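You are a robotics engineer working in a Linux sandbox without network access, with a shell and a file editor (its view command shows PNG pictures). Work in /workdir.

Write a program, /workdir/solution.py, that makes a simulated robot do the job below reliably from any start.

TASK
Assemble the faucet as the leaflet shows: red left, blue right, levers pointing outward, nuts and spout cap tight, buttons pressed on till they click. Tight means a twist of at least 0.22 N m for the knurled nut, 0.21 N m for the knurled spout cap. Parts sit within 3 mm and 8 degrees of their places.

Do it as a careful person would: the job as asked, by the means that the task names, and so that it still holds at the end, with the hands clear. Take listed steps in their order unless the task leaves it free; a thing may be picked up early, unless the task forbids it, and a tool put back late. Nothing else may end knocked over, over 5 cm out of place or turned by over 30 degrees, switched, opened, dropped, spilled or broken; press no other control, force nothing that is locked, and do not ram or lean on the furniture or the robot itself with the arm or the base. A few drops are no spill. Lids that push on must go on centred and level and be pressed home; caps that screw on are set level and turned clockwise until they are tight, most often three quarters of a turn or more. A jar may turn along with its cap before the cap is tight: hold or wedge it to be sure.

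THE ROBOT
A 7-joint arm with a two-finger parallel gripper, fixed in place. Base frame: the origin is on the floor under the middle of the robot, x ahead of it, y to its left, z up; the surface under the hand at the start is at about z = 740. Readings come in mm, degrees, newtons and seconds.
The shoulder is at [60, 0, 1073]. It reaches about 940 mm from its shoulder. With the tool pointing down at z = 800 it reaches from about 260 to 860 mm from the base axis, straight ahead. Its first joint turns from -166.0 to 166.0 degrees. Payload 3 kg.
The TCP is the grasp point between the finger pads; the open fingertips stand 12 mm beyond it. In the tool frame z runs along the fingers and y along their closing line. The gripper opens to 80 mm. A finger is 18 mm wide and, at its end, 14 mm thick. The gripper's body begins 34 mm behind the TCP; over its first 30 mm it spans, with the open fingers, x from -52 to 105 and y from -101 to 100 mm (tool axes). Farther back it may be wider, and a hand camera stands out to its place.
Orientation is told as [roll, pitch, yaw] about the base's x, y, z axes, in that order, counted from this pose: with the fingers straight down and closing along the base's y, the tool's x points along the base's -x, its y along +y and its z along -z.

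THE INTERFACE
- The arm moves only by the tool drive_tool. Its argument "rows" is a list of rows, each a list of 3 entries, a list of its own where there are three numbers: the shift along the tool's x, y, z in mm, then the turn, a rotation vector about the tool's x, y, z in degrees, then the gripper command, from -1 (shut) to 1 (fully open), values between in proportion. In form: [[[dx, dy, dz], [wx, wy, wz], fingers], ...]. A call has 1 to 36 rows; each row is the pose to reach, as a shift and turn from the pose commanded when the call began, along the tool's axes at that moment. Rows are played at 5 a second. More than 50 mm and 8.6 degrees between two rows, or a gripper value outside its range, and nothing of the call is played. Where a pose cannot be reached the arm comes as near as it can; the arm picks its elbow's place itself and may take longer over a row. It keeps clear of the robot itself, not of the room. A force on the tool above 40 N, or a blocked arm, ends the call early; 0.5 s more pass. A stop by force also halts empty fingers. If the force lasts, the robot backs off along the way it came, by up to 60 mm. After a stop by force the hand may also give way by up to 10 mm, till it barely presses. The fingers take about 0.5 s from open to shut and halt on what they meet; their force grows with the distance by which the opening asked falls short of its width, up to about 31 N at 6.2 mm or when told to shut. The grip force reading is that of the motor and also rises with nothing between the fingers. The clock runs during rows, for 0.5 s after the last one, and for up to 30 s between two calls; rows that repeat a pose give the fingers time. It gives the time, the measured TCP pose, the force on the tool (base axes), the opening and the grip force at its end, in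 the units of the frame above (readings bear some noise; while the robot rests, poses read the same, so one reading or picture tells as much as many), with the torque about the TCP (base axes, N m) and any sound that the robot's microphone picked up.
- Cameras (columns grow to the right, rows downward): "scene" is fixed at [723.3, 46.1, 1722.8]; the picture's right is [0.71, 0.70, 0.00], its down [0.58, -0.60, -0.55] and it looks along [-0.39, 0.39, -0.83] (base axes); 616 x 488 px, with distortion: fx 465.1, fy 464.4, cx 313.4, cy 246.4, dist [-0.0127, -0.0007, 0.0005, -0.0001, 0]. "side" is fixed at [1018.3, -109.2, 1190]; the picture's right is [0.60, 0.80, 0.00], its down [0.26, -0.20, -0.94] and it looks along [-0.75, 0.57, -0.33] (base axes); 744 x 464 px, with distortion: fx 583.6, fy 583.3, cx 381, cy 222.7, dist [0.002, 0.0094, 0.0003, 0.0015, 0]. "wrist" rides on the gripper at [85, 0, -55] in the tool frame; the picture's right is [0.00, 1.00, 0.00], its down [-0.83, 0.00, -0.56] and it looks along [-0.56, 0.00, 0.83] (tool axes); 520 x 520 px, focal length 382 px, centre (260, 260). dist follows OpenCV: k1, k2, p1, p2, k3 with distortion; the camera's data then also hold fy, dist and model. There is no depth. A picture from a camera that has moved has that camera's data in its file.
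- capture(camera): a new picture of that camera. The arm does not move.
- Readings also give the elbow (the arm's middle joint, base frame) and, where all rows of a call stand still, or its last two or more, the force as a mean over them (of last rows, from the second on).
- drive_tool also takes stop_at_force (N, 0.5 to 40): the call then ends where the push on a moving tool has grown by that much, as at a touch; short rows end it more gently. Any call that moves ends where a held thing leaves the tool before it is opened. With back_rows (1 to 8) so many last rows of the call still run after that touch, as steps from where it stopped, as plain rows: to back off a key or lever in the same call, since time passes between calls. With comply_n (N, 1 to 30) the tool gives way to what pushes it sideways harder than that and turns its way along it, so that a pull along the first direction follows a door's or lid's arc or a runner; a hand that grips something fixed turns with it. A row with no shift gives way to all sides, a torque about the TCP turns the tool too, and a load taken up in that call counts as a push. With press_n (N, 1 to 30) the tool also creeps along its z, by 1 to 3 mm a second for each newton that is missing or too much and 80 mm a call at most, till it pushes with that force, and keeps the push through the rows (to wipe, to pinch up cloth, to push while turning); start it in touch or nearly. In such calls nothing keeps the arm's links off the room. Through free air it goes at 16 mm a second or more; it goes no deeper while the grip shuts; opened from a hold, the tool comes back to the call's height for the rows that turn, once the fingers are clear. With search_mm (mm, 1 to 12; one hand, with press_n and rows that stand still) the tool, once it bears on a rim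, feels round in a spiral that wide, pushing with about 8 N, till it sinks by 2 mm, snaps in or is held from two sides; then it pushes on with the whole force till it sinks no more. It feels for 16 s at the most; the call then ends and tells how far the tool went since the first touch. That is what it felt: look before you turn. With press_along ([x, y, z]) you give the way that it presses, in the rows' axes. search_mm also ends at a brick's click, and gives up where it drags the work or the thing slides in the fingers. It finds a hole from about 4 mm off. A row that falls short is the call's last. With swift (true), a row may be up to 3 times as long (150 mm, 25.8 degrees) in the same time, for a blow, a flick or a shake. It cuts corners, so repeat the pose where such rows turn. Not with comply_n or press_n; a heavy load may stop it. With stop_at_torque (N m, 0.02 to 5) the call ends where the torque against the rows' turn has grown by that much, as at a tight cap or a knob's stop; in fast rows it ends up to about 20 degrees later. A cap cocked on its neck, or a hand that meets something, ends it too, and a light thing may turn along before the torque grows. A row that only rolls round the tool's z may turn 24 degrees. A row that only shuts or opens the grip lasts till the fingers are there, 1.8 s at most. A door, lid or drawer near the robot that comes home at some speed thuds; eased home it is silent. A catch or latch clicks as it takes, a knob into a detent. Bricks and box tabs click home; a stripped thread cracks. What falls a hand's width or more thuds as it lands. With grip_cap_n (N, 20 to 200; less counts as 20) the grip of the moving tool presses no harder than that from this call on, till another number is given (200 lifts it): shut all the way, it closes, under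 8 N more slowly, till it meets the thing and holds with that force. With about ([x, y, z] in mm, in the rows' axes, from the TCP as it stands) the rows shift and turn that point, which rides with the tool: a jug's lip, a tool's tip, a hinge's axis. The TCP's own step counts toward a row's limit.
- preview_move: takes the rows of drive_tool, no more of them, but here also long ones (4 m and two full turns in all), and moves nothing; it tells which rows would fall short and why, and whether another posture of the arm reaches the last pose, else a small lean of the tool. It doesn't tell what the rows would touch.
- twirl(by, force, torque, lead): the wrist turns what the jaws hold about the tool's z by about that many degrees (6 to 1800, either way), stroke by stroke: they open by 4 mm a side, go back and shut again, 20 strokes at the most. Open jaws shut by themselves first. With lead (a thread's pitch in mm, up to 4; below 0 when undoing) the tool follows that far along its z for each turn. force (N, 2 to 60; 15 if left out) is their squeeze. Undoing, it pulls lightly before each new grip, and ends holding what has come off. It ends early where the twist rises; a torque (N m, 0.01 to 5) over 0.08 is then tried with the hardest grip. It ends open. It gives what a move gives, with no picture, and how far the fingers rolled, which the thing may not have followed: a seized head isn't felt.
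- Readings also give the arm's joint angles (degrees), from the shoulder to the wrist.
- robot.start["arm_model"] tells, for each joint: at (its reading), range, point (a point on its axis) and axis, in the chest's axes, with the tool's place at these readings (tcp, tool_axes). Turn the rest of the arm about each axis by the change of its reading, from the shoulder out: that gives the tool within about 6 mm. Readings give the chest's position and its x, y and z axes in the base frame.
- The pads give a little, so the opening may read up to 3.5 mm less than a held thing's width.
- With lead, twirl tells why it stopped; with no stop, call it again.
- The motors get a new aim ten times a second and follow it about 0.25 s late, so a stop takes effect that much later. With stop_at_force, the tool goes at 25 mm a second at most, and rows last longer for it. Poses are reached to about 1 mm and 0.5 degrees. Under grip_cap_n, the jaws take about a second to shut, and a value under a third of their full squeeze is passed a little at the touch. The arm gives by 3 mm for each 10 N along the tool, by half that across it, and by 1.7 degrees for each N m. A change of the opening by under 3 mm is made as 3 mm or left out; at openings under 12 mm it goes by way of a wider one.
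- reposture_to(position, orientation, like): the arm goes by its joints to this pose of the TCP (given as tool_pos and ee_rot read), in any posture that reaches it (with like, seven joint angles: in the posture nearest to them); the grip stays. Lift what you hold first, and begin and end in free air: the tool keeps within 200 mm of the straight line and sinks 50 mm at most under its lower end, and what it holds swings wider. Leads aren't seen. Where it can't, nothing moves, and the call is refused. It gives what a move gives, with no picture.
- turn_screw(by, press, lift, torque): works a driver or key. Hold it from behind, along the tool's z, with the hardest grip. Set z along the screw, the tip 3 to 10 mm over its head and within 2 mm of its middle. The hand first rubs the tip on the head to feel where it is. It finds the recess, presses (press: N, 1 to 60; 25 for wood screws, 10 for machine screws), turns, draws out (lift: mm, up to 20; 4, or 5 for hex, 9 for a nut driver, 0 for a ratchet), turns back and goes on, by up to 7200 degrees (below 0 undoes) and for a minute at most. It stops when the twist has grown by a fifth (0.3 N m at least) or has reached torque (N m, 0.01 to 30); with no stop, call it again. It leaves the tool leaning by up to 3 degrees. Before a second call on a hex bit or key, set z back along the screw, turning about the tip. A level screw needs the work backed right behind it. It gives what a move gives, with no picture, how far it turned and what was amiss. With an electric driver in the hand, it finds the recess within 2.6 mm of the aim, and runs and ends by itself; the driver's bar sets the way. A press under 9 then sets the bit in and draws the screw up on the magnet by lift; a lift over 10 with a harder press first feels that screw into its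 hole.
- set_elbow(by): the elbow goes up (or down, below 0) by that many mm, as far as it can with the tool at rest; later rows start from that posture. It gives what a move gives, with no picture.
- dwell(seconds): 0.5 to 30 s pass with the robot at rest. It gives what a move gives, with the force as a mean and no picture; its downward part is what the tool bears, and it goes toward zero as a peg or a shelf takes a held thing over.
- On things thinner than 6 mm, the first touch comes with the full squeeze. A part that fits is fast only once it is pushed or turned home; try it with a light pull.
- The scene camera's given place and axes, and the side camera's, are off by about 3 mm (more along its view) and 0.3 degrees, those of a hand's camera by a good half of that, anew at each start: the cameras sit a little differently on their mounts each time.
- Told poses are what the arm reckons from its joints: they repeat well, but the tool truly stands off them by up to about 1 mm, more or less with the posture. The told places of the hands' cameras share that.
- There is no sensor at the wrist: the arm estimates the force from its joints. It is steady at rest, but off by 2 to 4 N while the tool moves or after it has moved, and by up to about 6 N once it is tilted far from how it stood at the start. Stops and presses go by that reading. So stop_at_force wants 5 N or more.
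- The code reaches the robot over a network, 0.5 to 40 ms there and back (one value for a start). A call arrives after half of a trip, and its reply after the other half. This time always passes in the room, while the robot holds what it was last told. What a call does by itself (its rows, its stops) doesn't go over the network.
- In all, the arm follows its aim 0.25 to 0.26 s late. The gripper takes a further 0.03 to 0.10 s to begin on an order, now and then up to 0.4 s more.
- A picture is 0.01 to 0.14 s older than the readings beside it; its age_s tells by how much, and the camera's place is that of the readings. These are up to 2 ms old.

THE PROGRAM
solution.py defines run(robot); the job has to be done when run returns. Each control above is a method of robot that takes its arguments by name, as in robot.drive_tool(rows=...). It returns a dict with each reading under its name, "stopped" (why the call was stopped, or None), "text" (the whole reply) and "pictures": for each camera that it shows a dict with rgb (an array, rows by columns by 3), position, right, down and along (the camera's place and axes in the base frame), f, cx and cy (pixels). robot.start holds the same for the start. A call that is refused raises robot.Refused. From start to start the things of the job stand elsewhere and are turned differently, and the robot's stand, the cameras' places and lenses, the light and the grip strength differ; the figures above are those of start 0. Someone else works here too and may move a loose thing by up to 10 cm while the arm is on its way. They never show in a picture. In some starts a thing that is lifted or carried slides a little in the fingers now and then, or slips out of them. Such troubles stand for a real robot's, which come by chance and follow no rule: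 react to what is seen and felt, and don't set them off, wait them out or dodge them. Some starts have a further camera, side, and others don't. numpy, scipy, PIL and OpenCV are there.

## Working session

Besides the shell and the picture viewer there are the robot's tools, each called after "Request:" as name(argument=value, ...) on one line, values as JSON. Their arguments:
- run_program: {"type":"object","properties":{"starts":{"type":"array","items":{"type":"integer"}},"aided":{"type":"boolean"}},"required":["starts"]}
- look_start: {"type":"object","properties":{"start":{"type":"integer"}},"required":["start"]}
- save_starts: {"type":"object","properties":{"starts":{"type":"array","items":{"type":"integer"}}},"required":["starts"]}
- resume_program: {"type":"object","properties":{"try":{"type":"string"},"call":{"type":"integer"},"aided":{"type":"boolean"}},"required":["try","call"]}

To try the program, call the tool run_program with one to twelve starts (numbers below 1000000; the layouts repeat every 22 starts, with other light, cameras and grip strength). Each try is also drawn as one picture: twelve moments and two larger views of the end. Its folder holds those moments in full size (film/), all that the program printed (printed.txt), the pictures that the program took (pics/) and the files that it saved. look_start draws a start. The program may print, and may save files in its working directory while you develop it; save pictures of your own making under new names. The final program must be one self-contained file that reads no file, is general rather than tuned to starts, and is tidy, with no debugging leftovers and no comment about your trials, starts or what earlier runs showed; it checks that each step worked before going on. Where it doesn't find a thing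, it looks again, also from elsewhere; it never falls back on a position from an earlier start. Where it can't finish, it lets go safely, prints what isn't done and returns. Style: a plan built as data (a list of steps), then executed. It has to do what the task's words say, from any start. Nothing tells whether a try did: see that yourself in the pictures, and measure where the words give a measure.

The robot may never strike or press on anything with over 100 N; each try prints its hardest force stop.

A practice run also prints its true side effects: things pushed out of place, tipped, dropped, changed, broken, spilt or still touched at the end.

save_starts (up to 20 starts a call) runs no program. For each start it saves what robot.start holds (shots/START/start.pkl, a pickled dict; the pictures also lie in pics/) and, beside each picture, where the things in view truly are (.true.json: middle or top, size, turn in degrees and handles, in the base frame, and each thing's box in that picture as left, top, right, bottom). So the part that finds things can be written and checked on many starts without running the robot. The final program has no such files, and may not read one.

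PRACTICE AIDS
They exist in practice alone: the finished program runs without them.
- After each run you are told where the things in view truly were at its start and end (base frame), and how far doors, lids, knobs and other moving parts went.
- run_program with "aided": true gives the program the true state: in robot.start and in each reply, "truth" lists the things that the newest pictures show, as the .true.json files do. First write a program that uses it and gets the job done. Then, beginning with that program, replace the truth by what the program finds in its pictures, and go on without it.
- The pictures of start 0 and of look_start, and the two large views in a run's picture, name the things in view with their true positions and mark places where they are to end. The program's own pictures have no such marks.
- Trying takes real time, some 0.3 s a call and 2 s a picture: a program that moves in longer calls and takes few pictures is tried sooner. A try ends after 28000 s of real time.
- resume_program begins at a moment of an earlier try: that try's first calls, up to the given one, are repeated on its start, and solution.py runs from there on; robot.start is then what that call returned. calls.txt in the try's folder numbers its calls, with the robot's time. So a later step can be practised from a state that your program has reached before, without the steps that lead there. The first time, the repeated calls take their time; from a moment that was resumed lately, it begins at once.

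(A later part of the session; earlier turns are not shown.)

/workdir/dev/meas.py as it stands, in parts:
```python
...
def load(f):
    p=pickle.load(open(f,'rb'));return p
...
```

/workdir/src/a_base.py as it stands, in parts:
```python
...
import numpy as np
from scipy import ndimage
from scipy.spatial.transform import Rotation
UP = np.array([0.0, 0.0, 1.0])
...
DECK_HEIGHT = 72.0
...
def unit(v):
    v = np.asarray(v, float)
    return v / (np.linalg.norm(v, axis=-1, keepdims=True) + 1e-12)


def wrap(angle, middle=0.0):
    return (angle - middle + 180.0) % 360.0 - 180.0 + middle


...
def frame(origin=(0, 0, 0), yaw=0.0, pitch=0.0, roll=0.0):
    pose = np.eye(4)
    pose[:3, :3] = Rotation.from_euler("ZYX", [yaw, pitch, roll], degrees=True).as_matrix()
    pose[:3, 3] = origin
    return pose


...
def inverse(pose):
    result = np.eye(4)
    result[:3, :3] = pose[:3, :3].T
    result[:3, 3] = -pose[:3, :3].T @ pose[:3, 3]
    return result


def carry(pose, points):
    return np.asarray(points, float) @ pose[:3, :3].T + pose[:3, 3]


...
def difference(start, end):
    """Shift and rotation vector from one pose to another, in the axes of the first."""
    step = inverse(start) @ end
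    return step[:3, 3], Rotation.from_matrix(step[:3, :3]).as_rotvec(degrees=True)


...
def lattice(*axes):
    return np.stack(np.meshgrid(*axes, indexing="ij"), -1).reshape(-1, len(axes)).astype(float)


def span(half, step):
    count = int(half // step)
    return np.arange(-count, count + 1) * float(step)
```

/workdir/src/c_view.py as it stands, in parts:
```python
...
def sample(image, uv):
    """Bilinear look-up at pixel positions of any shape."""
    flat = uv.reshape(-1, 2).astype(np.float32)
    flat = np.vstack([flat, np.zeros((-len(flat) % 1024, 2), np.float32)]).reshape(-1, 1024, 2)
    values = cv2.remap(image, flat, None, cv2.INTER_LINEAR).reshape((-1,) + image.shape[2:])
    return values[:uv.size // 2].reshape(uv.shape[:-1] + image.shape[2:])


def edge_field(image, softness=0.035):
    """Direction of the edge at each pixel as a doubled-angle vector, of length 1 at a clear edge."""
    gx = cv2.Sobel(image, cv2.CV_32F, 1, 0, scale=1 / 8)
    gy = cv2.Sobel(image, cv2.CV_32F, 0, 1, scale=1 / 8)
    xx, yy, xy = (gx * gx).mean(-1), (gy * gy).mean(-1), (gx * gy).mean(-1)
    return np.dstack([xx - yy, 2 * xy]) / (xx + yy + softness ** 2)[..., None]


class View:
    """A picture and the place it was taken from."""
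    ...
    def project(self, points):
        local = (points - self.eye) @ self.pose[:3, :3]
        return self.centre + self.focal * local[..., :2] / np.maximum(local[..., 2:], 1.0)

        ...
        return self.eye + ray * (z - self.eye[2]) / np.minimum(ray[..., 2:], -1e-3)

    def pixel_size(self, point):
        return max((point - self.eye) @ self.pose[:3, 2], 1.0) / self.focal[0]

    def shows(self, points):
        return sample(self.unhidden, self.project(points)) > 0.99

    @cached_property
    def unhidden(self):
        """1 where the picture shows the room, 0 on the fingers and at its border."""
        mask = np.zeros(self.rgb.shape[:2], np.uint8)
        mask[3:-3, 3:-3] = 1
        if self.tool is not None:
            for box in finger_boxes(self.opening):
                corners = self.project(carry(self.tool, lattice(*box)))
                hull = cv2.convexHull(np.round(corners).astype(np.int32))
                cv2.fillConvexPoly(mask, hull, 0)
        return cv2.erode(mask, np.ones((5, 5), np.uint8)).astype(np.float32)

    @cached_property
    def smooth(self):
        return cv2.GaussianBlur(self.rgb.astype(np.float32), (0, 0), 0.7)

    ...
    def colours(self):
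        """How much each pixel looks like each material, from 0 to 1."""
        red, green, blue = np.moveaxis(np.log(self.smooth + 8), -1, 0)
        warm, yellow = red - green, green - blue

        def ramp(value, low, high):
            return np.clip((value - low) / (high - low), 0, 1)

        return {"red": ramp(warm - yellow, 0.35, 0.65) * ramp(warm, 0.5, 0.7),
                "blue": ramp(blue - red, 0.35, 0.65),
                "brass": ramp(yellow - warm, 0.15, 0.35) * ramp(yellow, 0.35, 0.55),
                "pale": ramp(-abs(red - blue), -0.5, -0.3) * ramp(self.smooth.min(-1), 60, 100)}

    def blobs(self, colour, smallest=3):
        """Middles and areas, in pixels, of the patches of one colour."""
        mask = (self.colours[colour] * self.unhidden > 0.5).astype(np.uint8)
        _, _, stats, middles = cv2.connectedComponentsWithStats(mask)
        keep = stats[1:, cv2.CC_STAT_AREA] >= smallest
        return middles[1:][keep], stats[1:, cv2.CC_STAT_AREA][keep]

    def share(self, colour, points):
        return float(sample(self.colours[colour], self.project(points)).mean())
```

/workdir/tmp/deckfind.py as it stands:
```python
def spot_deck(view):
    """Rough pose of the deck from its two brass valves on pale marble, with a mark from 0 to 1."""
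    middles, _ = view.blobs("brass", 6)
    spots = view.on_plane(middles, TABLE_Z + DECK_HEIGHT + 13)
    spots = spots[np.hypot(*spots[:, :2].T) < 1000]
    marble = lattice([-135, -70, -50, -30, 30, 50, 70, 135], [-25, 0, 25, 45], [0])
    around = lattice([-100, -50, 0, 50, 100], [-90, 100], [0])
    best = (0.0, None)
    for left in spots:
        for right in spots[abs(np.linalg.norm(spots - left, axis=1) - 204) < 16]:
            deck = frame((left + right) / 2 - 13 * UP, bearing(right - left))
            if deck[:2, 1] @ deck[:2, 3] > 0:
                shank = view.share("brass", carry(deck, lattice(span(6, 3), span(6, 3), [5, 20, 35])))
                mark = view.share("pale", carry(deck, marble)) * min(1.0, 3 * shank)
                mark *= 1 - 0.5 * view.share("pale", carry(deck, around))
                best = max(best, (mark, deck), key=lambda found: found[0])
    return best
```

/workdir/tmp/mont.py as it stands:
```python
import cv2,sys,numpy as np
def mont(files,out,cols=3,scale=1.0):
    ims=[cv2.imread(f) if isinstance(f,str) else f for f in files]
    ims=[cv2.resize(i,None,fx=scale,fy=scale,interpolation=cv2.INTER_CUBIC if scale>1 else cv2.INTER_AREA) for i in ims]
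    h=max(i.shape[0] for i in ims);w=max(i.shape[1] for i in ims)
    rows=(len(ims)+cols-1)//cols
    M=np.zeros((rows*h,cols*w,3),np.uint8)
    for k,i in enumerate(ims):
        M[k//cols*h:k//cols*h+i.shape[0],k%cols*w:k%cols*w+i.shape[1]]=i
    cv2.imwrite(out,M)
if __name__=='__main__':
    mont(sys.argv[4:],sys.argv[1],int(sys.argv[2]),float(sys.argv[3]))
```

```bash
cd /workdir && cat > dev/truth.py <<'E'
import json,pickle,numpy as np
def things(s):
    T={}
    for c in ['scene','wrist','side']:
        try: t=json.load(open(f'/workdir/shots/{s}/pics/000_{c}.true.json'))['things']
        except FileNotFoundError: continue
        for o in t: T[(o['name'],tuple(o['centre']))]=o
    return list(T.values())
E
python3 - <<'E'
import sys;sys.path.insert(0,'dev')
from truth import *
for s in range(22):
    T=things(s)
    T.sort(key=lambda o:-np.hypot(o['centre'][0]-60,o['centre'][1]))
    print(s,len(T),[(o['name'][:9],int(np.hypot(o['centre'][0]-60,o['centre'][1]))) for o in T[:3]+T[-1:]],[(o['tilt'],o['centre'][2],o['size']) for o in T if 'cartr' in o['name'] and o['tilt']])
a,b=things(1),things(23)
print([o['centre'] for o in a][:5],[o['centre'] for o in b][:5])
E
```

```text
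0 16 [('lever han', 789), ('spout', 775), ('lift rod', 689), ('base ring', 360)] []
1 16 [('lever han', 838), ('base ring', 741), ('lever han', 738), ('red butto', 427)] []
2 16 [('lever han', 720), ('spout', 718), ('base ring', 713), ('bell cove', 430)] []
3 16 [('bell cove', 818), ('bell cove', 770), ('spout', 766), ('base ring', 452)] []
4 16 [('bell cove', 791), ('spout', 788), ('lever han', 728), ('bell cove', 416)] []
5 16 [('bell cove', 877), ('lever han', 735), ('knurled n', 652), ('red butto', 374)] []
6 16 [('spout', 697), ('lever han', 695), ('red cartr', 618), ('base ring', 330)] []
7 16 [('base ring', 706), ('spout', 654), ('knurled n', 644), ('red butto', 308)] []
8 16 [('red cartr', 788), ('base ring', 788), ('lever han', 755), ('blue cart', 367)] []
9 16 [('lever han', 734), ('base ring', 710), ('red cartr', 701), ('bell cove', 352)] []
10 16 [('spout', 741), ('knurled s', 605), ('red cartr', 602), ('lever han', 287)] []
11 16 [('lever han', 766), ('knurled n', 654), ('spout', 599), ('base ring', 338)] []
12 16 [('base ring', 851), ('bell cove', 803), ('red cartr', 749), ('red butto', 463)] [(90, 750.0, [20.0, 30.0, 80.0])]
13 16 [('red cartr', 777), ('spout', 757), ('bell cove', 754), ('lever han', 379)] []
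14 16 [('lever han', 811), ('spout', 727), ('base ring', 725), ('blue butt', 451)] []
15 16 [('base ring', 735), ('blue cart', 695), ('knurled n', 638), ('base ring', 358)] []
16 16 [('bell cove', 834), ('lever han', 771), ('knurled n', 769), ('base ring', 419)] []
17 16 [('blue cart', 820), ('spout', 746), ('lever han', 697), ('knurled n', 297)] []
18 16 [('lever han', 694), ('base ring', 681), ('knurled s', 626), ('red butto', 331)] []
19 16 [('base ring', 839), ('red cartr', 764), ('bell cove', 740), ('base ring', 413)] []
20 16 [('base ring', 760), ('red cartr', 733), ('bell cove', 700), ('blue butt', 391)] []
21 16 [('spout', 753), ('lever han', 722), ('lift rod', 696), ('base ring', 361)] []
[[5.0, 739.0, 744.0], [-38.0, 634.0, 744.0], [235.0, 666.0, 744.0], [563.0, 411.0, 780.0], [352.0, 649.0, 763.0]] [[5.0, 739.0, 744.0], [-38.0, 634.0, 744.0], [235.0, 666.0, 744.0], [563.0, 411.0, 780.0], [352.0, 649.0, 763.0]]
```

```bash
cd /workdir && sed -i 's/^from scipy import ndimage$/from scipy.spatial import ConvexHull/' src/a_base.py && cat > src/d_shapes.py <<'E'


# -------------------------------------------------------------------------------------- shapes

def circle(radius, z, x=0.0, y=0.0):
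    angles = np.radians(np.arange(0, 361, 10))
    return np.column_stack([x + radius * np.cos(angles), y + radius * np.sin(angles), 0 * angles + z])


def square(width, z):
    return np.array([[-1, -1, 0], [1, -1, 0], [1, 1, 0], [-1, 1, 0], [-1, -1, 0]]) * width / 2 + z * UP


def spread(line, step):
    """Evenly spaced points on a polyline, and its direction at each."""
    legs = np.diff(line, axis=0)
    marks = np.append(0, np.cumsum(np.linalg.norm(legs, axis=1)))
    count = max(int(marks[-1] / step), 4)
    wanted = (np.arange(count) + 0.5) * marks[-1] / count
    leg = np.searchsorted(marks, wanted) - 1
    directions = unit(legs[leg])
    return line[leg] + (wanted - marks[leg])[:, None] * directions, directions


class Solid:
    """A convex body, given by its corners."""

    def __init__(self, corners, colour=None):
        self.corners, self.colour = np.asarray(corners, float), colour
        self.low, self.high = self.corners.min(0), self.corners.max(0)
        self.middle = (self.low + self.high) / 2
        self.radius = np.linalg.norm(self.corners - self.middle, axis=1).max()

    @cached_property
    def faces(self):
        return np.unique(ConvexHull(self.corners).equations.round(4), axis=0)

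    def distance(self, points):
        return (points @ self.faces[:, :3].T + self.faces[:, 3]).max(-1)

    def hides(self, eye, points):
        rays = unit(points - eye)
        hidden = np.linalg.norm(np.cross(rays, self.middle - eye), axis=1) < self.radius
        if hidden.any():
            offsets = self.faces[:, 3] + 0.3
            first = self.faces[:, :3] @ eye + offsets
            last = points[hidden] @ self.faces[:, :3].T + offsets
            crossing = first / (first - last + 1e-9)
            enters = np.where(first > last, crossing, 0).max(1)
            leaves = np.where(first > last, 1, crossing).min(1)
            hidden[hidden] = enters < leaves
        return hidden

    def outline(self, eye):
        ahead = unit(self.middle - eye)
        across = np.linalg.svd(ahead[None])[2][1:]
        rays = self.corners - eye
        flat = 1000 * rays @ across.T / np.maximum(rays @ ahead, 1.0)[:, None]
        order = cv2.convexHull(flat.astype(np.float32), returnPoints=False)[:, 0]
        return self.corners[np.append(order, order[0])]


def lathed(profile, colour=None, at=(0, 0)):
    return Solid(np.vstack([circle(radius, z, *at) for radius, z in profile]), colour)


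def block(x, y, z, colour=None):
    return Solid(lattice(x, y, z), colour)


def pipe(start, end, start_radius, end_radius, colour=None):
    """A cone with rounded ends, between two points (x, z) in the part's middle plane."""
    ball = np.vstack([circle(np.cos(a), np.sin(a))[:-1:2] for a in np.radians(span(90, 22.5))])
    ends = [np.array([x, 0, z]) + radius * ball[:, [0, 2, 1]]
            for (x, z), radius in ((start, start_radius), (end, end_radius))]
    return Solid(np.vstack(ends), colour)


Sketch = namedtuple("Sketch", "points tangents weight paints")


class Shape:
    """Convex solids, and lines on their faces that show as edges."""

    def __init__(self, solids, lines=(), outlined=True):
        self.solids, self.lines, self.outlined = list(solids), list(lines), outlined
        self.corners = np.vstack([solid.corners for solid in self.solids])
        self.middle = (self.corners.min(0) + self.corners.max(0)) / 2
        self.radius = np.linalg.norm(self.corners - self.middle, axis=1).max()

    def hides(self, pose, eye, points, but=None):
        eye, points = carry(inverse(pose), eye), carry(inverse(pose), points)
        hidden = np.zeros(len(points), bool)
        if (np.linalg.norm(np.cross(unit(points - eye), self.middle - eye), axis=1) < self.radius).any():
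            for solid in self.solids:
                if solid is not but:
                    hidden |= solid.hides(eye, points)
        return hidden

    def sketch(self, pose, view, step, others=()):
        """The edges and coloured spots that a view should show; others are things in the way."""
        def in_sight(points, but=None):
            hidden = self.hides(pose, view.eye, points, but)
            for other in others:
                hidden |= other.shape.hides(other.pose, view.eye, points)
            return ~hidden

        eye = carry(inverse(pose), view.eye)
        outlines = [spread(solid.outline(eye), step) for solid in self.solids]
        edges = [spread(line, step) for line in self.lines] + (outlines if self.outlined else [])
        points = carry(pose, np.vstack([edge[0] for edge in edges]))
        tangents = np.vstack([edge[1] for edge in edges]) @ pose[:3, :3].T
        own = ~self.hides(pose, view.eye, points)
        seen = in_sight(points)
        paints = []
        for solid, (rim, _) in zip(self.solids, outlines):
            if solid.colour:
                spots = carry(pose, rim[::2] + 0.35 * (solid.middle - rim[::2]))
                paints.append((solid.colour, spots[in_sight(spots, solid)]))
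        return Sketch(points[seen], tangents[seen], 1 / max(own.sum(), 1), paints)


def cartridge_shape(colour):
    keys = [block(x, (-2, 2), (19, 23)) for x in ((-15, -9), (9, 15))]
    return Shape([lathed([(10, 0), (10, 30)], colour), lathed([(6.25, 30), (6.25, 52)], "brass"),
                  block((-4, 4), (-4, 4), (52, 72)), lathed([(3, 72), (3, 80)]), *keys],
                 [circle(10, 30), circle(6.25, 52), square(8, 72), circle(3, 80)])


def button_shape(colour):
    return Shape([lathed([(9.5, 0), (9.5, 9.7), (6.5, 11.2), (2, 12)], colour)])


SPOUT_TUBE = [(14, 22), (36, 30), (77, 51), (93, 52), (102, 47), (106, 33)]
LEVER_HUB = lathed([(13.5, 0), (13.5, 16.7), (12.15, 18)])
SPOUT_HUB = lathed([(18.5, 0), (18.5, 44.6), (17.1, 46)])
SHAPES = {
    "ring": Shape([lathed([(27, 0), (27, 7.6), (25.6, 9)])], [circle(25.6, 9), circle(16.33, 9)]),
    "nut": Shape([lathed([(20.3, 0), (20.3, 19), (19.2, 20)], "brass")],
                 [circle(19.2, 20), circle(7, 20)]),
    "bell": Shape([lathed([(24.3, 0), (24.3, 24), (22.5, 32), (18.5, 40), (12.65, 47)])],
                  [circle(12.65, 47), circle(6.86, 47)]),
    "lever": Shape([LEVER_HUB, pipe((14, 11), (24, 11), 3.5, 3.5), pipe((27, 11), (53, 11), 4.2, 5.5, "pale")],
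                   [circle(12.15, 18), square(8.2, 18)]),
    "red cartridge": cartridge_shape("red"),
    "blue cartridge": cartridge_shape("blue"),
    "red button": button_shape("red"),
    "blue button": button_shape("blue"),
    "cap": Shape([lathed([(15, 0), (15, 13), (12.5, 16.5), (8, 19), (2, 20)])]),
    "rod": Shape([lathed([(2.5, 0), (2.5, 69)]), lathed([(4.5, 69), (7, 74), (7, 83), (4.5, 88)])],
                 [circle(4.5, 88)]),
    "spout": Shape([SPOUT_HUB, lathed([(20.5, 0), (20.5, 4)]), lathed([(7.5, 30.5), (7.5, 40.5)], at=(-35, 0)),
                    *[pipe(a, b, 8.5, 8.5) for a, b in zip(SPOUT_TUBE, SPOUT_TUBE[1:])]],
                   [circle(17.1, 46), square(14.5, 46), circle(7.5, 40.5, -35), circle(5, 40.5, -35)]),
}
DECK = Shape([block((-150, 150), (-45, 58), (-DECK_HEIGHT, 0)),
              *[lathed([(15.8, 0), (15.8, 26)], "brass", (x, 0)) for x in (-102, 102)],
              lathed([(15.8, 0), (15.8, 7)], "brass"), block((-7, 7), (-7, 7), (7, 52), "brass"),
              lathed([(6, 52), (6, 68)]),
              lathed([(6.25, 0), (6.25, 0.1)], "red", (-102, -36)),
              lathed([(6.25, 0), (6.25, 0.1)], "blue", (102, -36))],
             [np.array([[-150, -45, 0], [150, -45, 0], [150, 58, 0], [-150, 58, 0], [-150, -45, 0]], float),
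              circle(6.25, 0.1, -102, -36), circle(6.25, 0.1, 102, -36), circle(5.6, 0, 0, 35),
              *[circle(radius, 26, x) for radius in (15.8, 10.6) for x in (-102, 102)], circle(6, 68)],
             outlined=False)
E
cat > src/e_match.py <<'E'


# ------------------------------------------------------------------------------------ matching

def image_normals(view, sketch):
    uv = view.project(sketch.points)
    return uv, unit(view.project(sketch.points + 0.2 * sketch.tangents) - uv)[:, ::-1] * [1, -1]


def marks_of(shape, pose, views, shifts=np.zeros((1, 3)), others=(), rough=False):
    """How well the views show the shape at each shift from the pose, from 0 to 1."""
    hits, seen = np.zeros((2, len(shifts)))
    painted = {}
    for view in views:
        step = max(shape.radius / 12, 2.0) if rough else max(2 * view.pixel_size(pose[:3, 3]), shape.radius / 50)
        sketch = shape.sketch(pose, view, step, others)
        if len(sketch.points) < 4:
            continue
        across, down = image_normals(view, sketch)[1].T
        expected = np.column_stack([across * across - down * down, 2 * across * down])
        field = sample(view.rough_edges if rough else view.edges, view.project(sketch.points + shifts[:, None]))
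        hits += (field[..., :2] * expected).sum((1, 2)) * sketch.weight
        seen += field[..., 2].sum(1) * sketch.weight
        for colour, spots in sketch.paints:
            if len(spots):
                found = sample(view.colours[colour], view.project(spots + shifts[:, None])).sum(1)
                painted[colour] = painted.get(colour, 0) + found
    marks = np.maximum(hits, 0) / np.maximum(seen, 0.6)
    for found in painted.values():
        marks *= np.minimum(1.0, 0.15 + 1.7 * found[:, 0] / np.maximum(found[:, 1], 1))
    return marks


def edge_planes(shape, pose, view, reach, others):
    """Model points, and for each the plane through the eye and the edge found near it.

    The normals are scaled so that distances from the planes come out in pixels."""
    sketch = shape.sketch(pose, view, max(2.5 * view.pixel_size(pose[:3, 3]), shape.radius / 80), others)
    if len(sketch.points) < 4:
        return np.zeros((0, 3)), np.zeros((0, 3)), np.zeros(0), np.zeros(0)
    uv, normals = image_normals(view, sketch)
    offsets = span(reach + 1, 0.5)
    profile = sample(view.smooth, uv[:, None] + offsets[:, None] * normals[:, None])
    slope = np.linalg.norm(profile[:, 2:] - profile[:, :-2], axis=-1) / (profile[:, 1:-1].mean(-1) + 60)
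    before, middle, after = slope[:, :-2], slope[:, 1:-1], slope[:, 2:]
    peaks = (middle >= before) & (middle > after)
    merit = peaks * np.minimum(middle, 0.25) * np.exp(-(offsets[2:-2] / reach) ** 2)
    best = np.arange(len(uv)), merit.argmax(1)
    bend = np.minimum(before - 2 * middle + after, -1e-6)
    misses = offsets[2:-2][best[1]] + 0.25 * ((before - after) / bend)[best] * peaks[best]
    weights = np.clip((middle * peaks)[best] / 0.1 - 0.3, 0, 1) * view.shows(sketch.points)
    moved = [view.project(sketch.points + 0.1 * axis) - uv for axis in np.eye(3)]
    gradients = np.column_stack([10 * (shift * normals).sum(1) for shift in moved])
    return sketch.points, gradients, misses, weights


def twist_rows(points, gradients, pose):
    """Change of each miss with a shift and a turn (degrees) in the axes of the pose."""
    turning = np.radians(np.cross(points - pose[:3, 3], gradients))
    return np.hstack([gradients @ pose[:3, :3], turning @ pose[:3, :3]])


def nudged(pose, twist):
    motion = np.eye(4)
    motion[:3, :3] = Rotation.from_rotvec(twist[3:], degrees=True).as_matrix()
    motion[:3, 3] = twist[:3]
    return pose @ motion


def robust_step(rows, misses, weights, doubt, so_far, reach):
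    """One least-squares step that leaves stray edges out and keeps near the first guess."""
    scaled = rows * doubt
    step = np.zeros(len(doubt))
    for _ in range(6):
        trust = weights / (1 + ((misses - scaled @ step) / (0.3 * reach)) ** 2) ** 2
        step = np.linalg.solve(scaled.T @ (trust[:, None] * scaled) + np.eye(len(doubt)),
                               scaled.T @ (trust * misses) - so_far / np.maximum(doubt, 1e-9))
    return step * doubt


def fit(shape, pose, views, doubt, others=(), pivot=None, reaches=(3, 2.5, 2, 1.5, 1.5)):
    """Draws a pose onto the edges. doubt: its spread along and about the axes of the pivot."""
    pivot = pose if pivot is None else pivot
    held = inverse(pivot) @ pose
    so_far = np.zeros(6)
    for reach in reaches:
        found = [edge_planes(shape, pivot @ held, view, reach, others) for view in views]
        points, gradients, misses, weights = map(np.concatenate, zip(*found))
        step = robust_step(twist_rows(points, gradients, pivot), misses, weights,
                           np.array(doubt, float), so_far, reach)
        pivot, so_far = nudged(pivot, step), so_far + step
    return pivot @ held


def fit_deck_and_mount(deck, mount, views):
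    """The deck's pose and the camera's place on the hand, from views of the deck from all round."""
    doubt = np.array([10, 10, 5, 0.1, 0.1, 3, 3, 3, 3, 0.4, 0.4, 0.4])
    so_far = np.zeros(12)
    for reach in (8, 6, 4, 3, 2, 1.5, 1.5):
        found = []
        for view in views:
            points, gradients, misses, weights = edge_planes(DECK, deck, view, reach, ())
            rows = np.hstack([twist_rows(points, gradients, deck), -twist_rows(points, gradients, view.pose)])
            found.append((rows, misses, weights))
        step = robust_step(*map(np.concatenate, zip(*found)), doubt, so_far, reach)
        deck, mount, so_far = nudged(deck, step[:6]), nudged(mount, step[6:]), so_far + step
        for view in views:
            view.pose = view.tool @ mount
    return deck, mount
E
python3 - <<'E'
import re
s=open('/workdir/src/c_view.py').read()
s=s[:s.index('\n\ndef spot_deck')]
s=s.replace('''    @cached_property
    def log(self):
        return np.log(self.smooth + 20)

    @cached_property
    def edges(self):
        return edge_field(self.log)
''','''    def masked(self, layers):
        """The layers where the room shows, and as a last layer where that is."""
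        return np.dstack([layers, np.ones_like(self.unhidden)]) * self.unhidden[..., None]

    @cached_property
    def edges(self):
        return self.masked(edge_field(np.log(self.smooth + 20)))

    @cached_property
    def rough_edges(self):
        return cv2.GaussianBlur(self.edges, (0, 0), 1.0)
''')
s=s.replace('''        return {"red": ramp(warm - yellow, 0.35, 0.65) * ramp(warm, 0.5, 0.7),
                "blue": ramp(blue - red, 0.35, 0.65),
                "brass": ramp(yellow - warm, 0.15, 0.35) * ramp(yellow, 0.35, 0.55),
                "pale": ramp(-abs(red - blue), -0.5, -0.3) * ramp(self.smooth.min(-1), 60, 100)}
''','''        maps = {"red": ramp(warm - yellow, 0.35, 0.65) * ramp(warm, 0.5, 0.7),
                "blue": ramp(blue - red, 0.35, 0.65),
                "brass": ramp(yellow - warm, 0.15, 0.35) * ramp(yellow, 0.35, 0.55),
                "pale": ramp(-abs(red - blue), -0.5, -0.3) * ramp(self.smooth.min(-1), 60, 100)}
        return {name: self.masked(layer) for name, layer in maps.items()}
''')
s=s.replace('(self.colours[colour] * self.unhidden > 0.5)','(self.colours[colour][..., 0] > 0.5)').replace('self.project(points)).mean())','self.project(points))[..., 0].mean())')
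s=s.replace('''        def ramp(value, low, high):
            return np.clip((value - low) / (high - low), 0, 1)

''','')
open('/workdir/src/c_view.py','w').write(s.rstrip('\n')+'\n')
s=open('/workdir/src/a_base.py').read()
s=s.replace('def wrap(','''def ramp(value, low, high):
    return np.clip((value - low) / (high - low), 0, 1)


def wrap(''')
open('/workdir/src/a_base.py','w').write(s.rstrip('\n')+'\n')
E
cat > dev/env.py <<'E'
import glob,sys,pickle,json,time
sys.path.insert(0,'/workdir/tmp');sys.path.insert(0,'/workdir/dev')
from mont import mont
def source():
    parts=[open(f).read().strip('\n') for f in sorted(glob.glob('/workdir/src/*.py'))]
    return '\n\n\n'.join(parts)+'\n'
open('/workdir/tmp/whole.py','w').write(source())
exec(compile(source(),'/workdir/tmp/whole.py','exec'))
np.set_printoptions(suppress=True,precision=2,linewidth=200)
def oldview(run,name,mount):
    p=pickle.load(open(f'/workdir/runs/{run}_start0/{name}.pkl','rb'))
    T=np.eye(4);T[:3,:3]=p['R'];T[:3,3]=p['tool_pos']
    return View(p,T,mount,p.get('opening',80))
def overlay(view,items,centre=None,half=70,size=350,others=()):
    uv0=view.project(centre) if centre is not None else np.array([260,260.])
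    s=size/(2*half)
    M=np.array([[s,0,size/2-s*uv0[0]],[0,s,size/2-s*uv0[1]]])
    im=cv2.warpAffine((255*(view.rgb[...,::-1]/255.)**0.75).astype(np.uint8),M,(size,size),flags=cv2.INTER_CUBIC)
    for shape,pose in items:
        sk=shape.sketch(pose,view,7*view.pixel_size(pose[:3,3])/s,others)
        for u in view.project(sk.points)@M[:,:2].T+M[:,2]:
            if abs(u).max()<5000: cv2.circle(im,(int(u[0]*16),int(u[1]*16)),12,(0,255,0),-1,cv2.LINE_AA,4)
    return im
def angles(p): return Rotation.from_matrix(p[:3,:3]).as_euler('ZYX',degrees=True)
E
cat > tmp/t.py <<'E'
exec(open('/workdir/dev/env.py').read())
m=CAMERA_MOUNT
vs=[oldview('005',f'deck{k}',m) for k in range(12)]
t=time.time()
deck,m=fit_deck_and_mount(frame((251.5,533,812),0.5),m,vs)
print(time.time()-t,deck[:3,3],angles(deck),difference(CAMERA_MOUNT,m),np.load('tmp/corr0.npy'))
print([marks_of(DECK,deck,[v])[0].round(2) for v in vs])
np.save('tmp/mount0.npy',m)
ims=[overlay(vs[0],[(DECK,deck)],half=260,size=700),overlay(oldview('005','near1',m),[(DECK,deck)],half=260,size=700)]
mont(ims,'tmp/a.png',2,1)
E
python3 tmp/t.py
```

```text
0.8211112022399902 [250.34 534.85 812.34] [0.06 0.03 0.13] (array([-0.26,  3.15, -0.53]), array([0.22, 0.06, 0.05])) [-0.48  1.9  -0.76 -0.02  0.09  0.02]Traceback (most recent call last):
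  File "<stdin>", line 3, in <module>
ValueError: substring not found
Traceback (most recent call last):
  File "/workdir/tmp/t.py", line 7, in <module>
    print([marks_of(DECK,deck,[v])[0].round(2) for v in vs])
           ~~~~~~~~^^^^^^^^^^^^^^^
  File "/workdir/tmp/whole.py", line 430, in marks_of
    seen += field[..., 2].sum(1) * sketch.weight
            ~~~~~^^^^^^^^
IndexError: index 2 is out of bounds for axis 2 with size 2
```

View /workdir/tmp/a.png

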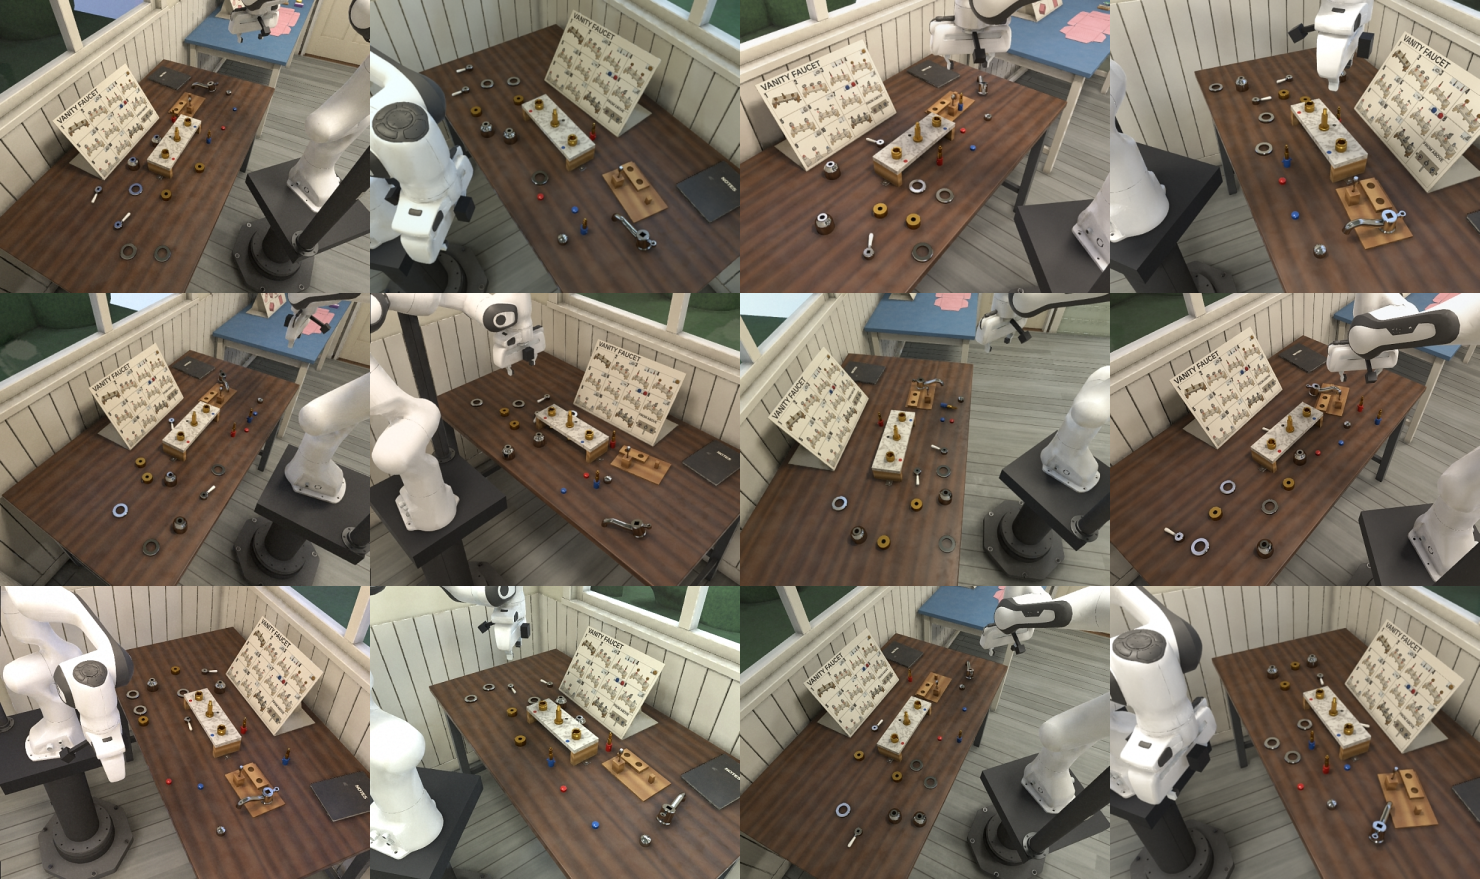

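```bash
cd /workdir && python3 - <<'E'
s=open('/workdir/src/c_view.py').read()
s=s.replace('''    @cached_property
    def log(self):
        return np.log(self.smooth + 20)

    @cached_property
    def edges(self):
        return edge_field(self.log)
''','''    def masked(self, layers):
        """The layers where the room shows, and as a last layer where that is."""
        return np.dstack([layers, np.ones_like(self.unhidden)]) * self.unhidden[..., None]

    @cached_property
    def edges(self):
        return self.masked(edge_field(np.log(self.smooth + 20)))

    @cached_property
    def rough_edges(self):
        return cv2.GaussianBlur(self.edges, (0, 0), 1.0)
''')
s=s.replace('''        return {"red": ramp(warm - yellow, 0.35, 0.65) * ramp(warm, 0.5, 0.7),
                "blue": ramp(blue - red, 0.35, 0.65),
                "brass": ramp(yellow - warm, 0.15, 0.35) * ramp(yellow, 0.35, 0.55),
                "pale": ramp(-abs(red - blue), -0.5, -0.3) * ramp(self.smooth.min(-1), 60, 100)}
''','''        maps = {"red": ramp(warm - yellow, 0.35, 0.65) * ramp(warm, 0.5, 0.7),
                "blue": ramp(blue - red, 0.35, 0.65),
                "brass": ramp(yellow - warm, 0.15, 0.35) * ramp(yellow, 0.35, 0.55),
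                "pale": ramp(-abs(red - blue), -0.5, -0.3) * ramp(self.smooth.min(-1), 60, 100)}
        return {name: self.masked(layer) for name, layer in maps.items()}
''')
s=s.replace('(self.colours[colour] * self.unhidden > 0.5)','(self.colours[colour][..., 0] > 0.5)').replace('self.project(points)).mean())','self.project(points))[..., 0].mean())')
s=s.replace('''
        def ramp(value, low, high):
            return np.clip((value - low) / (high - low), 0, 1)

''','')
open('/workdir/src/c_view.py','w').write(s.rstrip('\n')+'\n')
s=open('/workdir/src/a_base.py').read()
s=s.replace('def wrap(','''def ramp(value, low, high):
    return np.clip((value - low) / (high - low), 0, 1)


def wrap(''')
open('/workdir/src/a_base.py','w').write(s.rstrip('\n')+'\n')
E
cat > tmp/t.py <<'E'
exec(open('/workdir/dev/env.py').read())
for names in ([f'deck{k}' for k in range(12)],[f'near{k}' for k in range(5)],[f'deck{k}' for k in range(12)]+[f'near{k}' for k in range(5)]):
    m=CAMERA_MOUNT
    vs=[oldview('005',n,m) for n in names]
    deck,m=fit_deck_and_mount(frame((251.5,533,812),0.5),m,vs)
    print(deck[:3,3],angles(deck),difference(CAMERA_MOUNT,m))
print([float(marks_of(DECK,deck,[v])[0].round(2)) for v in vs])
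np.save('tmp/mount0.npy',m)
ims=[overlay(vs[0],[(DECK,deck)],half=260,size=700),overlay(oldview('005','near1',m),[(DECK,deck)],half=260,size=700)]
mont(ims,'tmp/a.png',2,1)
E
python3 tmp/t.py
```

```text
[250.34 534.85 812.34] [0.06 0.03 0.13] (array([-0.26,  3.15, -0.53]), array([0.22, 0.06, 0.05]))
[250.62 535.01 810.51] [0.08 0.02 0.1 ] (array([-0.47,  0.65,  0.83]), array([0.01, 0.01, 0.02]))
[250.4  534.9  812.47] [0.08 0.05 0.26] (array([-0.6 ,  2.49, -0.61]), array([0.08, 0.11, 0.05]))
[0.79, 0.82, 0.84, 0.84, 0.86, 0.89, 0.88, 0.82, 0.88, 0.85, 0.77, 0.56, 0.09, 0.11, 0.75, 0.09, 0.11]
```

View /workdir/tmp/a.png

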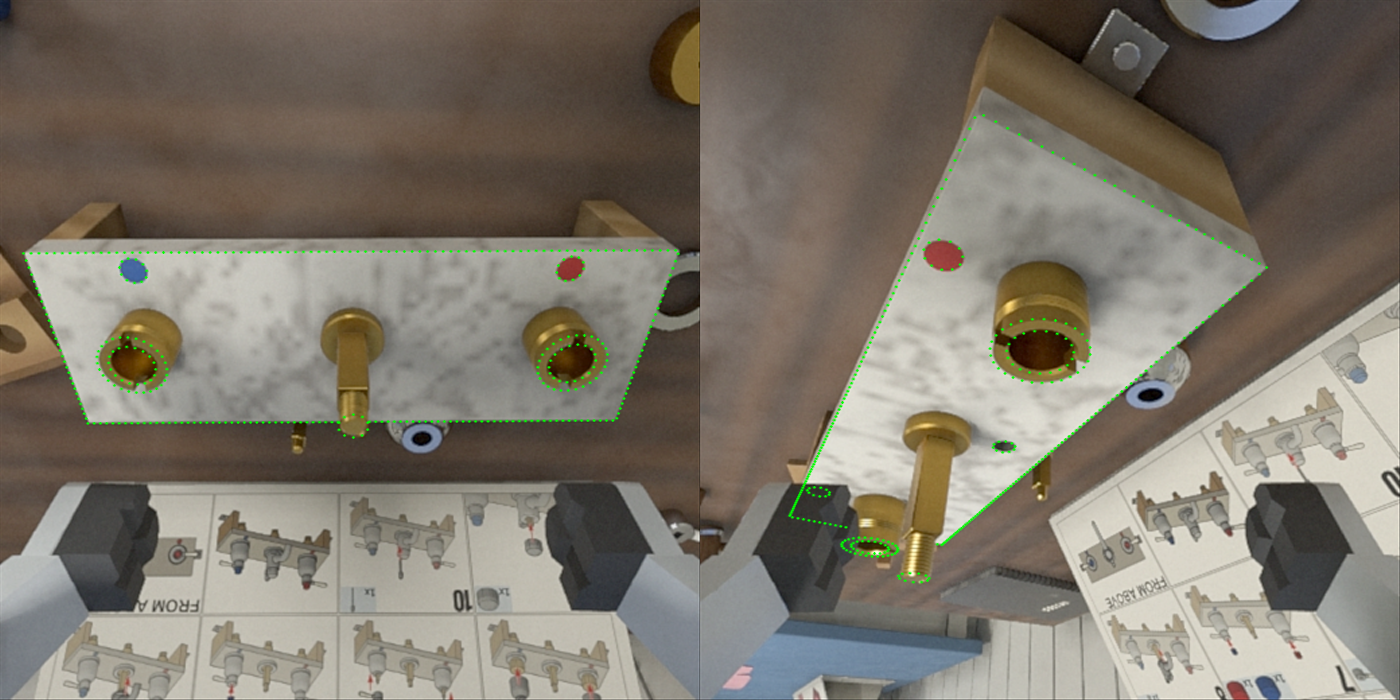

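```bash
cd /workdir && python3 - <<'E'
s=open('src/e_match.py').read()
s=s.replace("marks *= np.minimum(1.0, 0.15 + 1.7 * found[:, 0] / np.maximum(found[:, 1], 1))","marks *= np.minimum(1.0, 0.15 + 1.7 * (found[:, 0] + 0.3) / (found[:, 1] + 0.6))")
open('src/e_match.py','w').write(s)
E
cat > tmp/t.py <<'E'
exec(open('/workdir/dev/env.py').read())
m=np.load('tmp/mount0.npy')
def V(*n): return [oldview('004' if k[0]=='_' else '005',k.lstrip('_'),m) for k in n]
jobs=[('bell',frame((-61,577,740)),V('bell0','bell1','_bell')),('cap',frame((579,408,740)),V('cap0','cap1','_cap')),
('lever',frame((-230,627,740),-16),V('lever0','lever1','_lever')),('blue cartridge',frame((419,392,740),254),V('cart0','cart1','cart2')),
('rod',frame((514,519,746)),V('rod0','rod1','_rod')),('spout',frame((671.66,437.95,790.21),78.27,18.55)@frame((0,0,-46)),V('spout0','spout1','spout2'))]
ims=[]
for n,p,vs in jobs:
    sh=SHAPES[n]
    d=[3,3,1,0,0,5] if n not in('rod','spout') else [3,3,2,3,3,3]
    p=fit(sh,p,vs,d,reaches=(6,4,3,2,1.5,1.5))
    print(n,p[:3,3],angles(p),[float(marks_of(sh,p,[v])[0].round(2)) for v in vs])
    for v in vs: ims.append(overlay(v,[(sh,p)],carry(p,sh.middle),half=sh.radius*0.95/v.pixel_size(p[:3,3])+5,size=300))
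mont(ims,'tmp/a.png',6,1)
E
python3 tmp/t.py
```

```text
bell [-61.2  577.23 740.43] [-3.86  0.    0.  ] [0.75, 0.82, 0.83]
cap [579.16 408.39 740.86] [-0.72  0.    0.  ] [0.76, 0.71, 0.41]
lever [-229.85  627.91  740.99] [-16.21   0.     0.  ] [0.68, 0.76, 0.73]
blue cartridge [418.98 392.48 740.14] [-106.65    0.      0.  ] [0.54, 0.57, 0.67]
rod [513.24 517.4  746.41] [-0.29 -0.17 -1.3 ] [0.5, 0.38, 0.28]
spout [669.08 423.64 746.81] [78.17 18.51 -0.68] [0.58, 0.6, 0.64]
```

View /workdir/tmp/a.png

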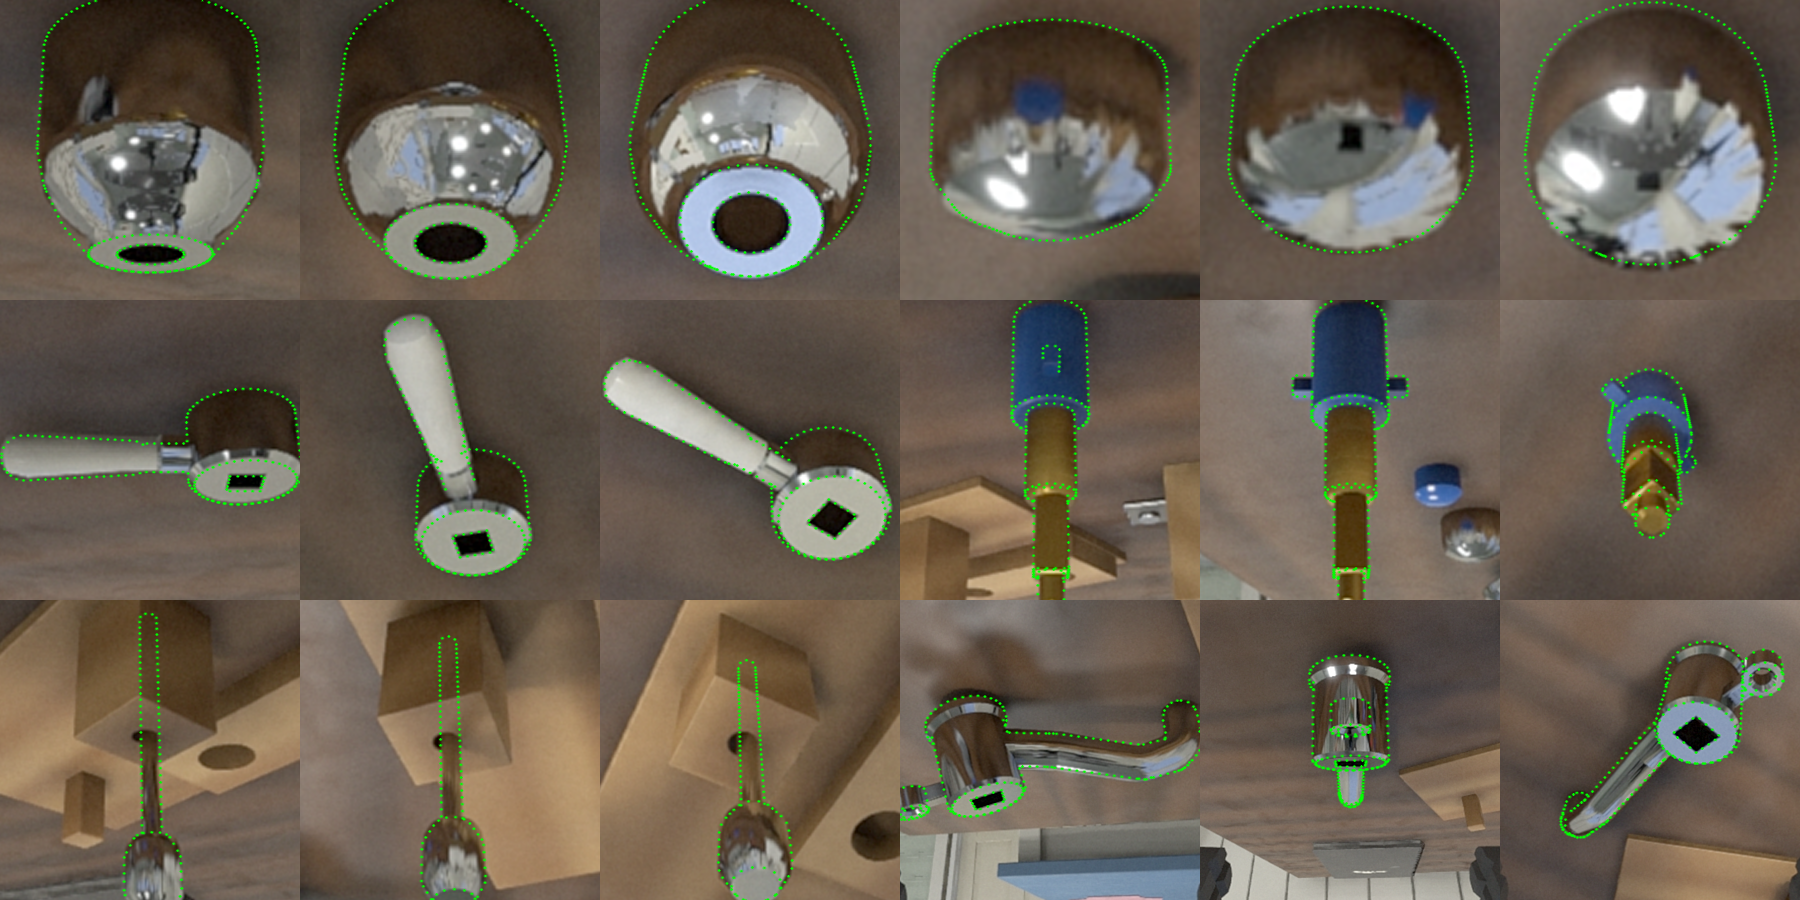

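```bash
cd /workdir && cat > tmp/t.py <<'E'
exec(open('/workdir/dev/env.py').read())
m=np.load('tmp/mount0.npy')
def V(*n): return [oldview('004' if k[0]=='_' else '005',k.lstrip('_'),m) for k in n]
def rect(v,F,z,ru,rv,s=3,grid=20):
    us=np.arange(ru[0],ru[1],1/s);vs=np.arange(rv[1],rv[0],-1/s);A,B=np.meshgrid(us,vs)
    im=sample(v.rgb[...,::-1].copy(),v.project(carry(F,np.dstack([A,B,0*A+z]))));im=(255*(im/255.)**.7).astype(np.uint8);o=im.copy()
    for u in range(ru[0],ru[1],grid): x=int((u-ru[0])*s);cv2.line(o,(x,0),(x,9999),(0,255,0));cv2.putText(im,str(u),(x+2,10),0,.35,(255,255,255));cv2.putText(o,str(u),(x+2,10),0,.35,(255,255,255))
    for u in range(rv[0],rv[1],grid): y=int((rv[1]-u)*s);cv2.line(o,(0,y),(9999,y),(0,255,0));cv2.putText(im,str(u),(0,y-2),0,.35,(255,255,255));cv2.putText(o,str(u),(0,y-2),0,.35,(255,255,255))
    return cv2.addWeighted(im,.75,o,.25,0)
F=frame((513.2,517.4,740),19)
a,b=V('_rod','rod0')
mont([rect(v,F,z,(-80,140),(-60,100),2.3) for v in(a,b) for z in(6,24,45)],'tmp/a.png',3,1)
E
python3 tmp/t.py
```

```text
(no output)
```

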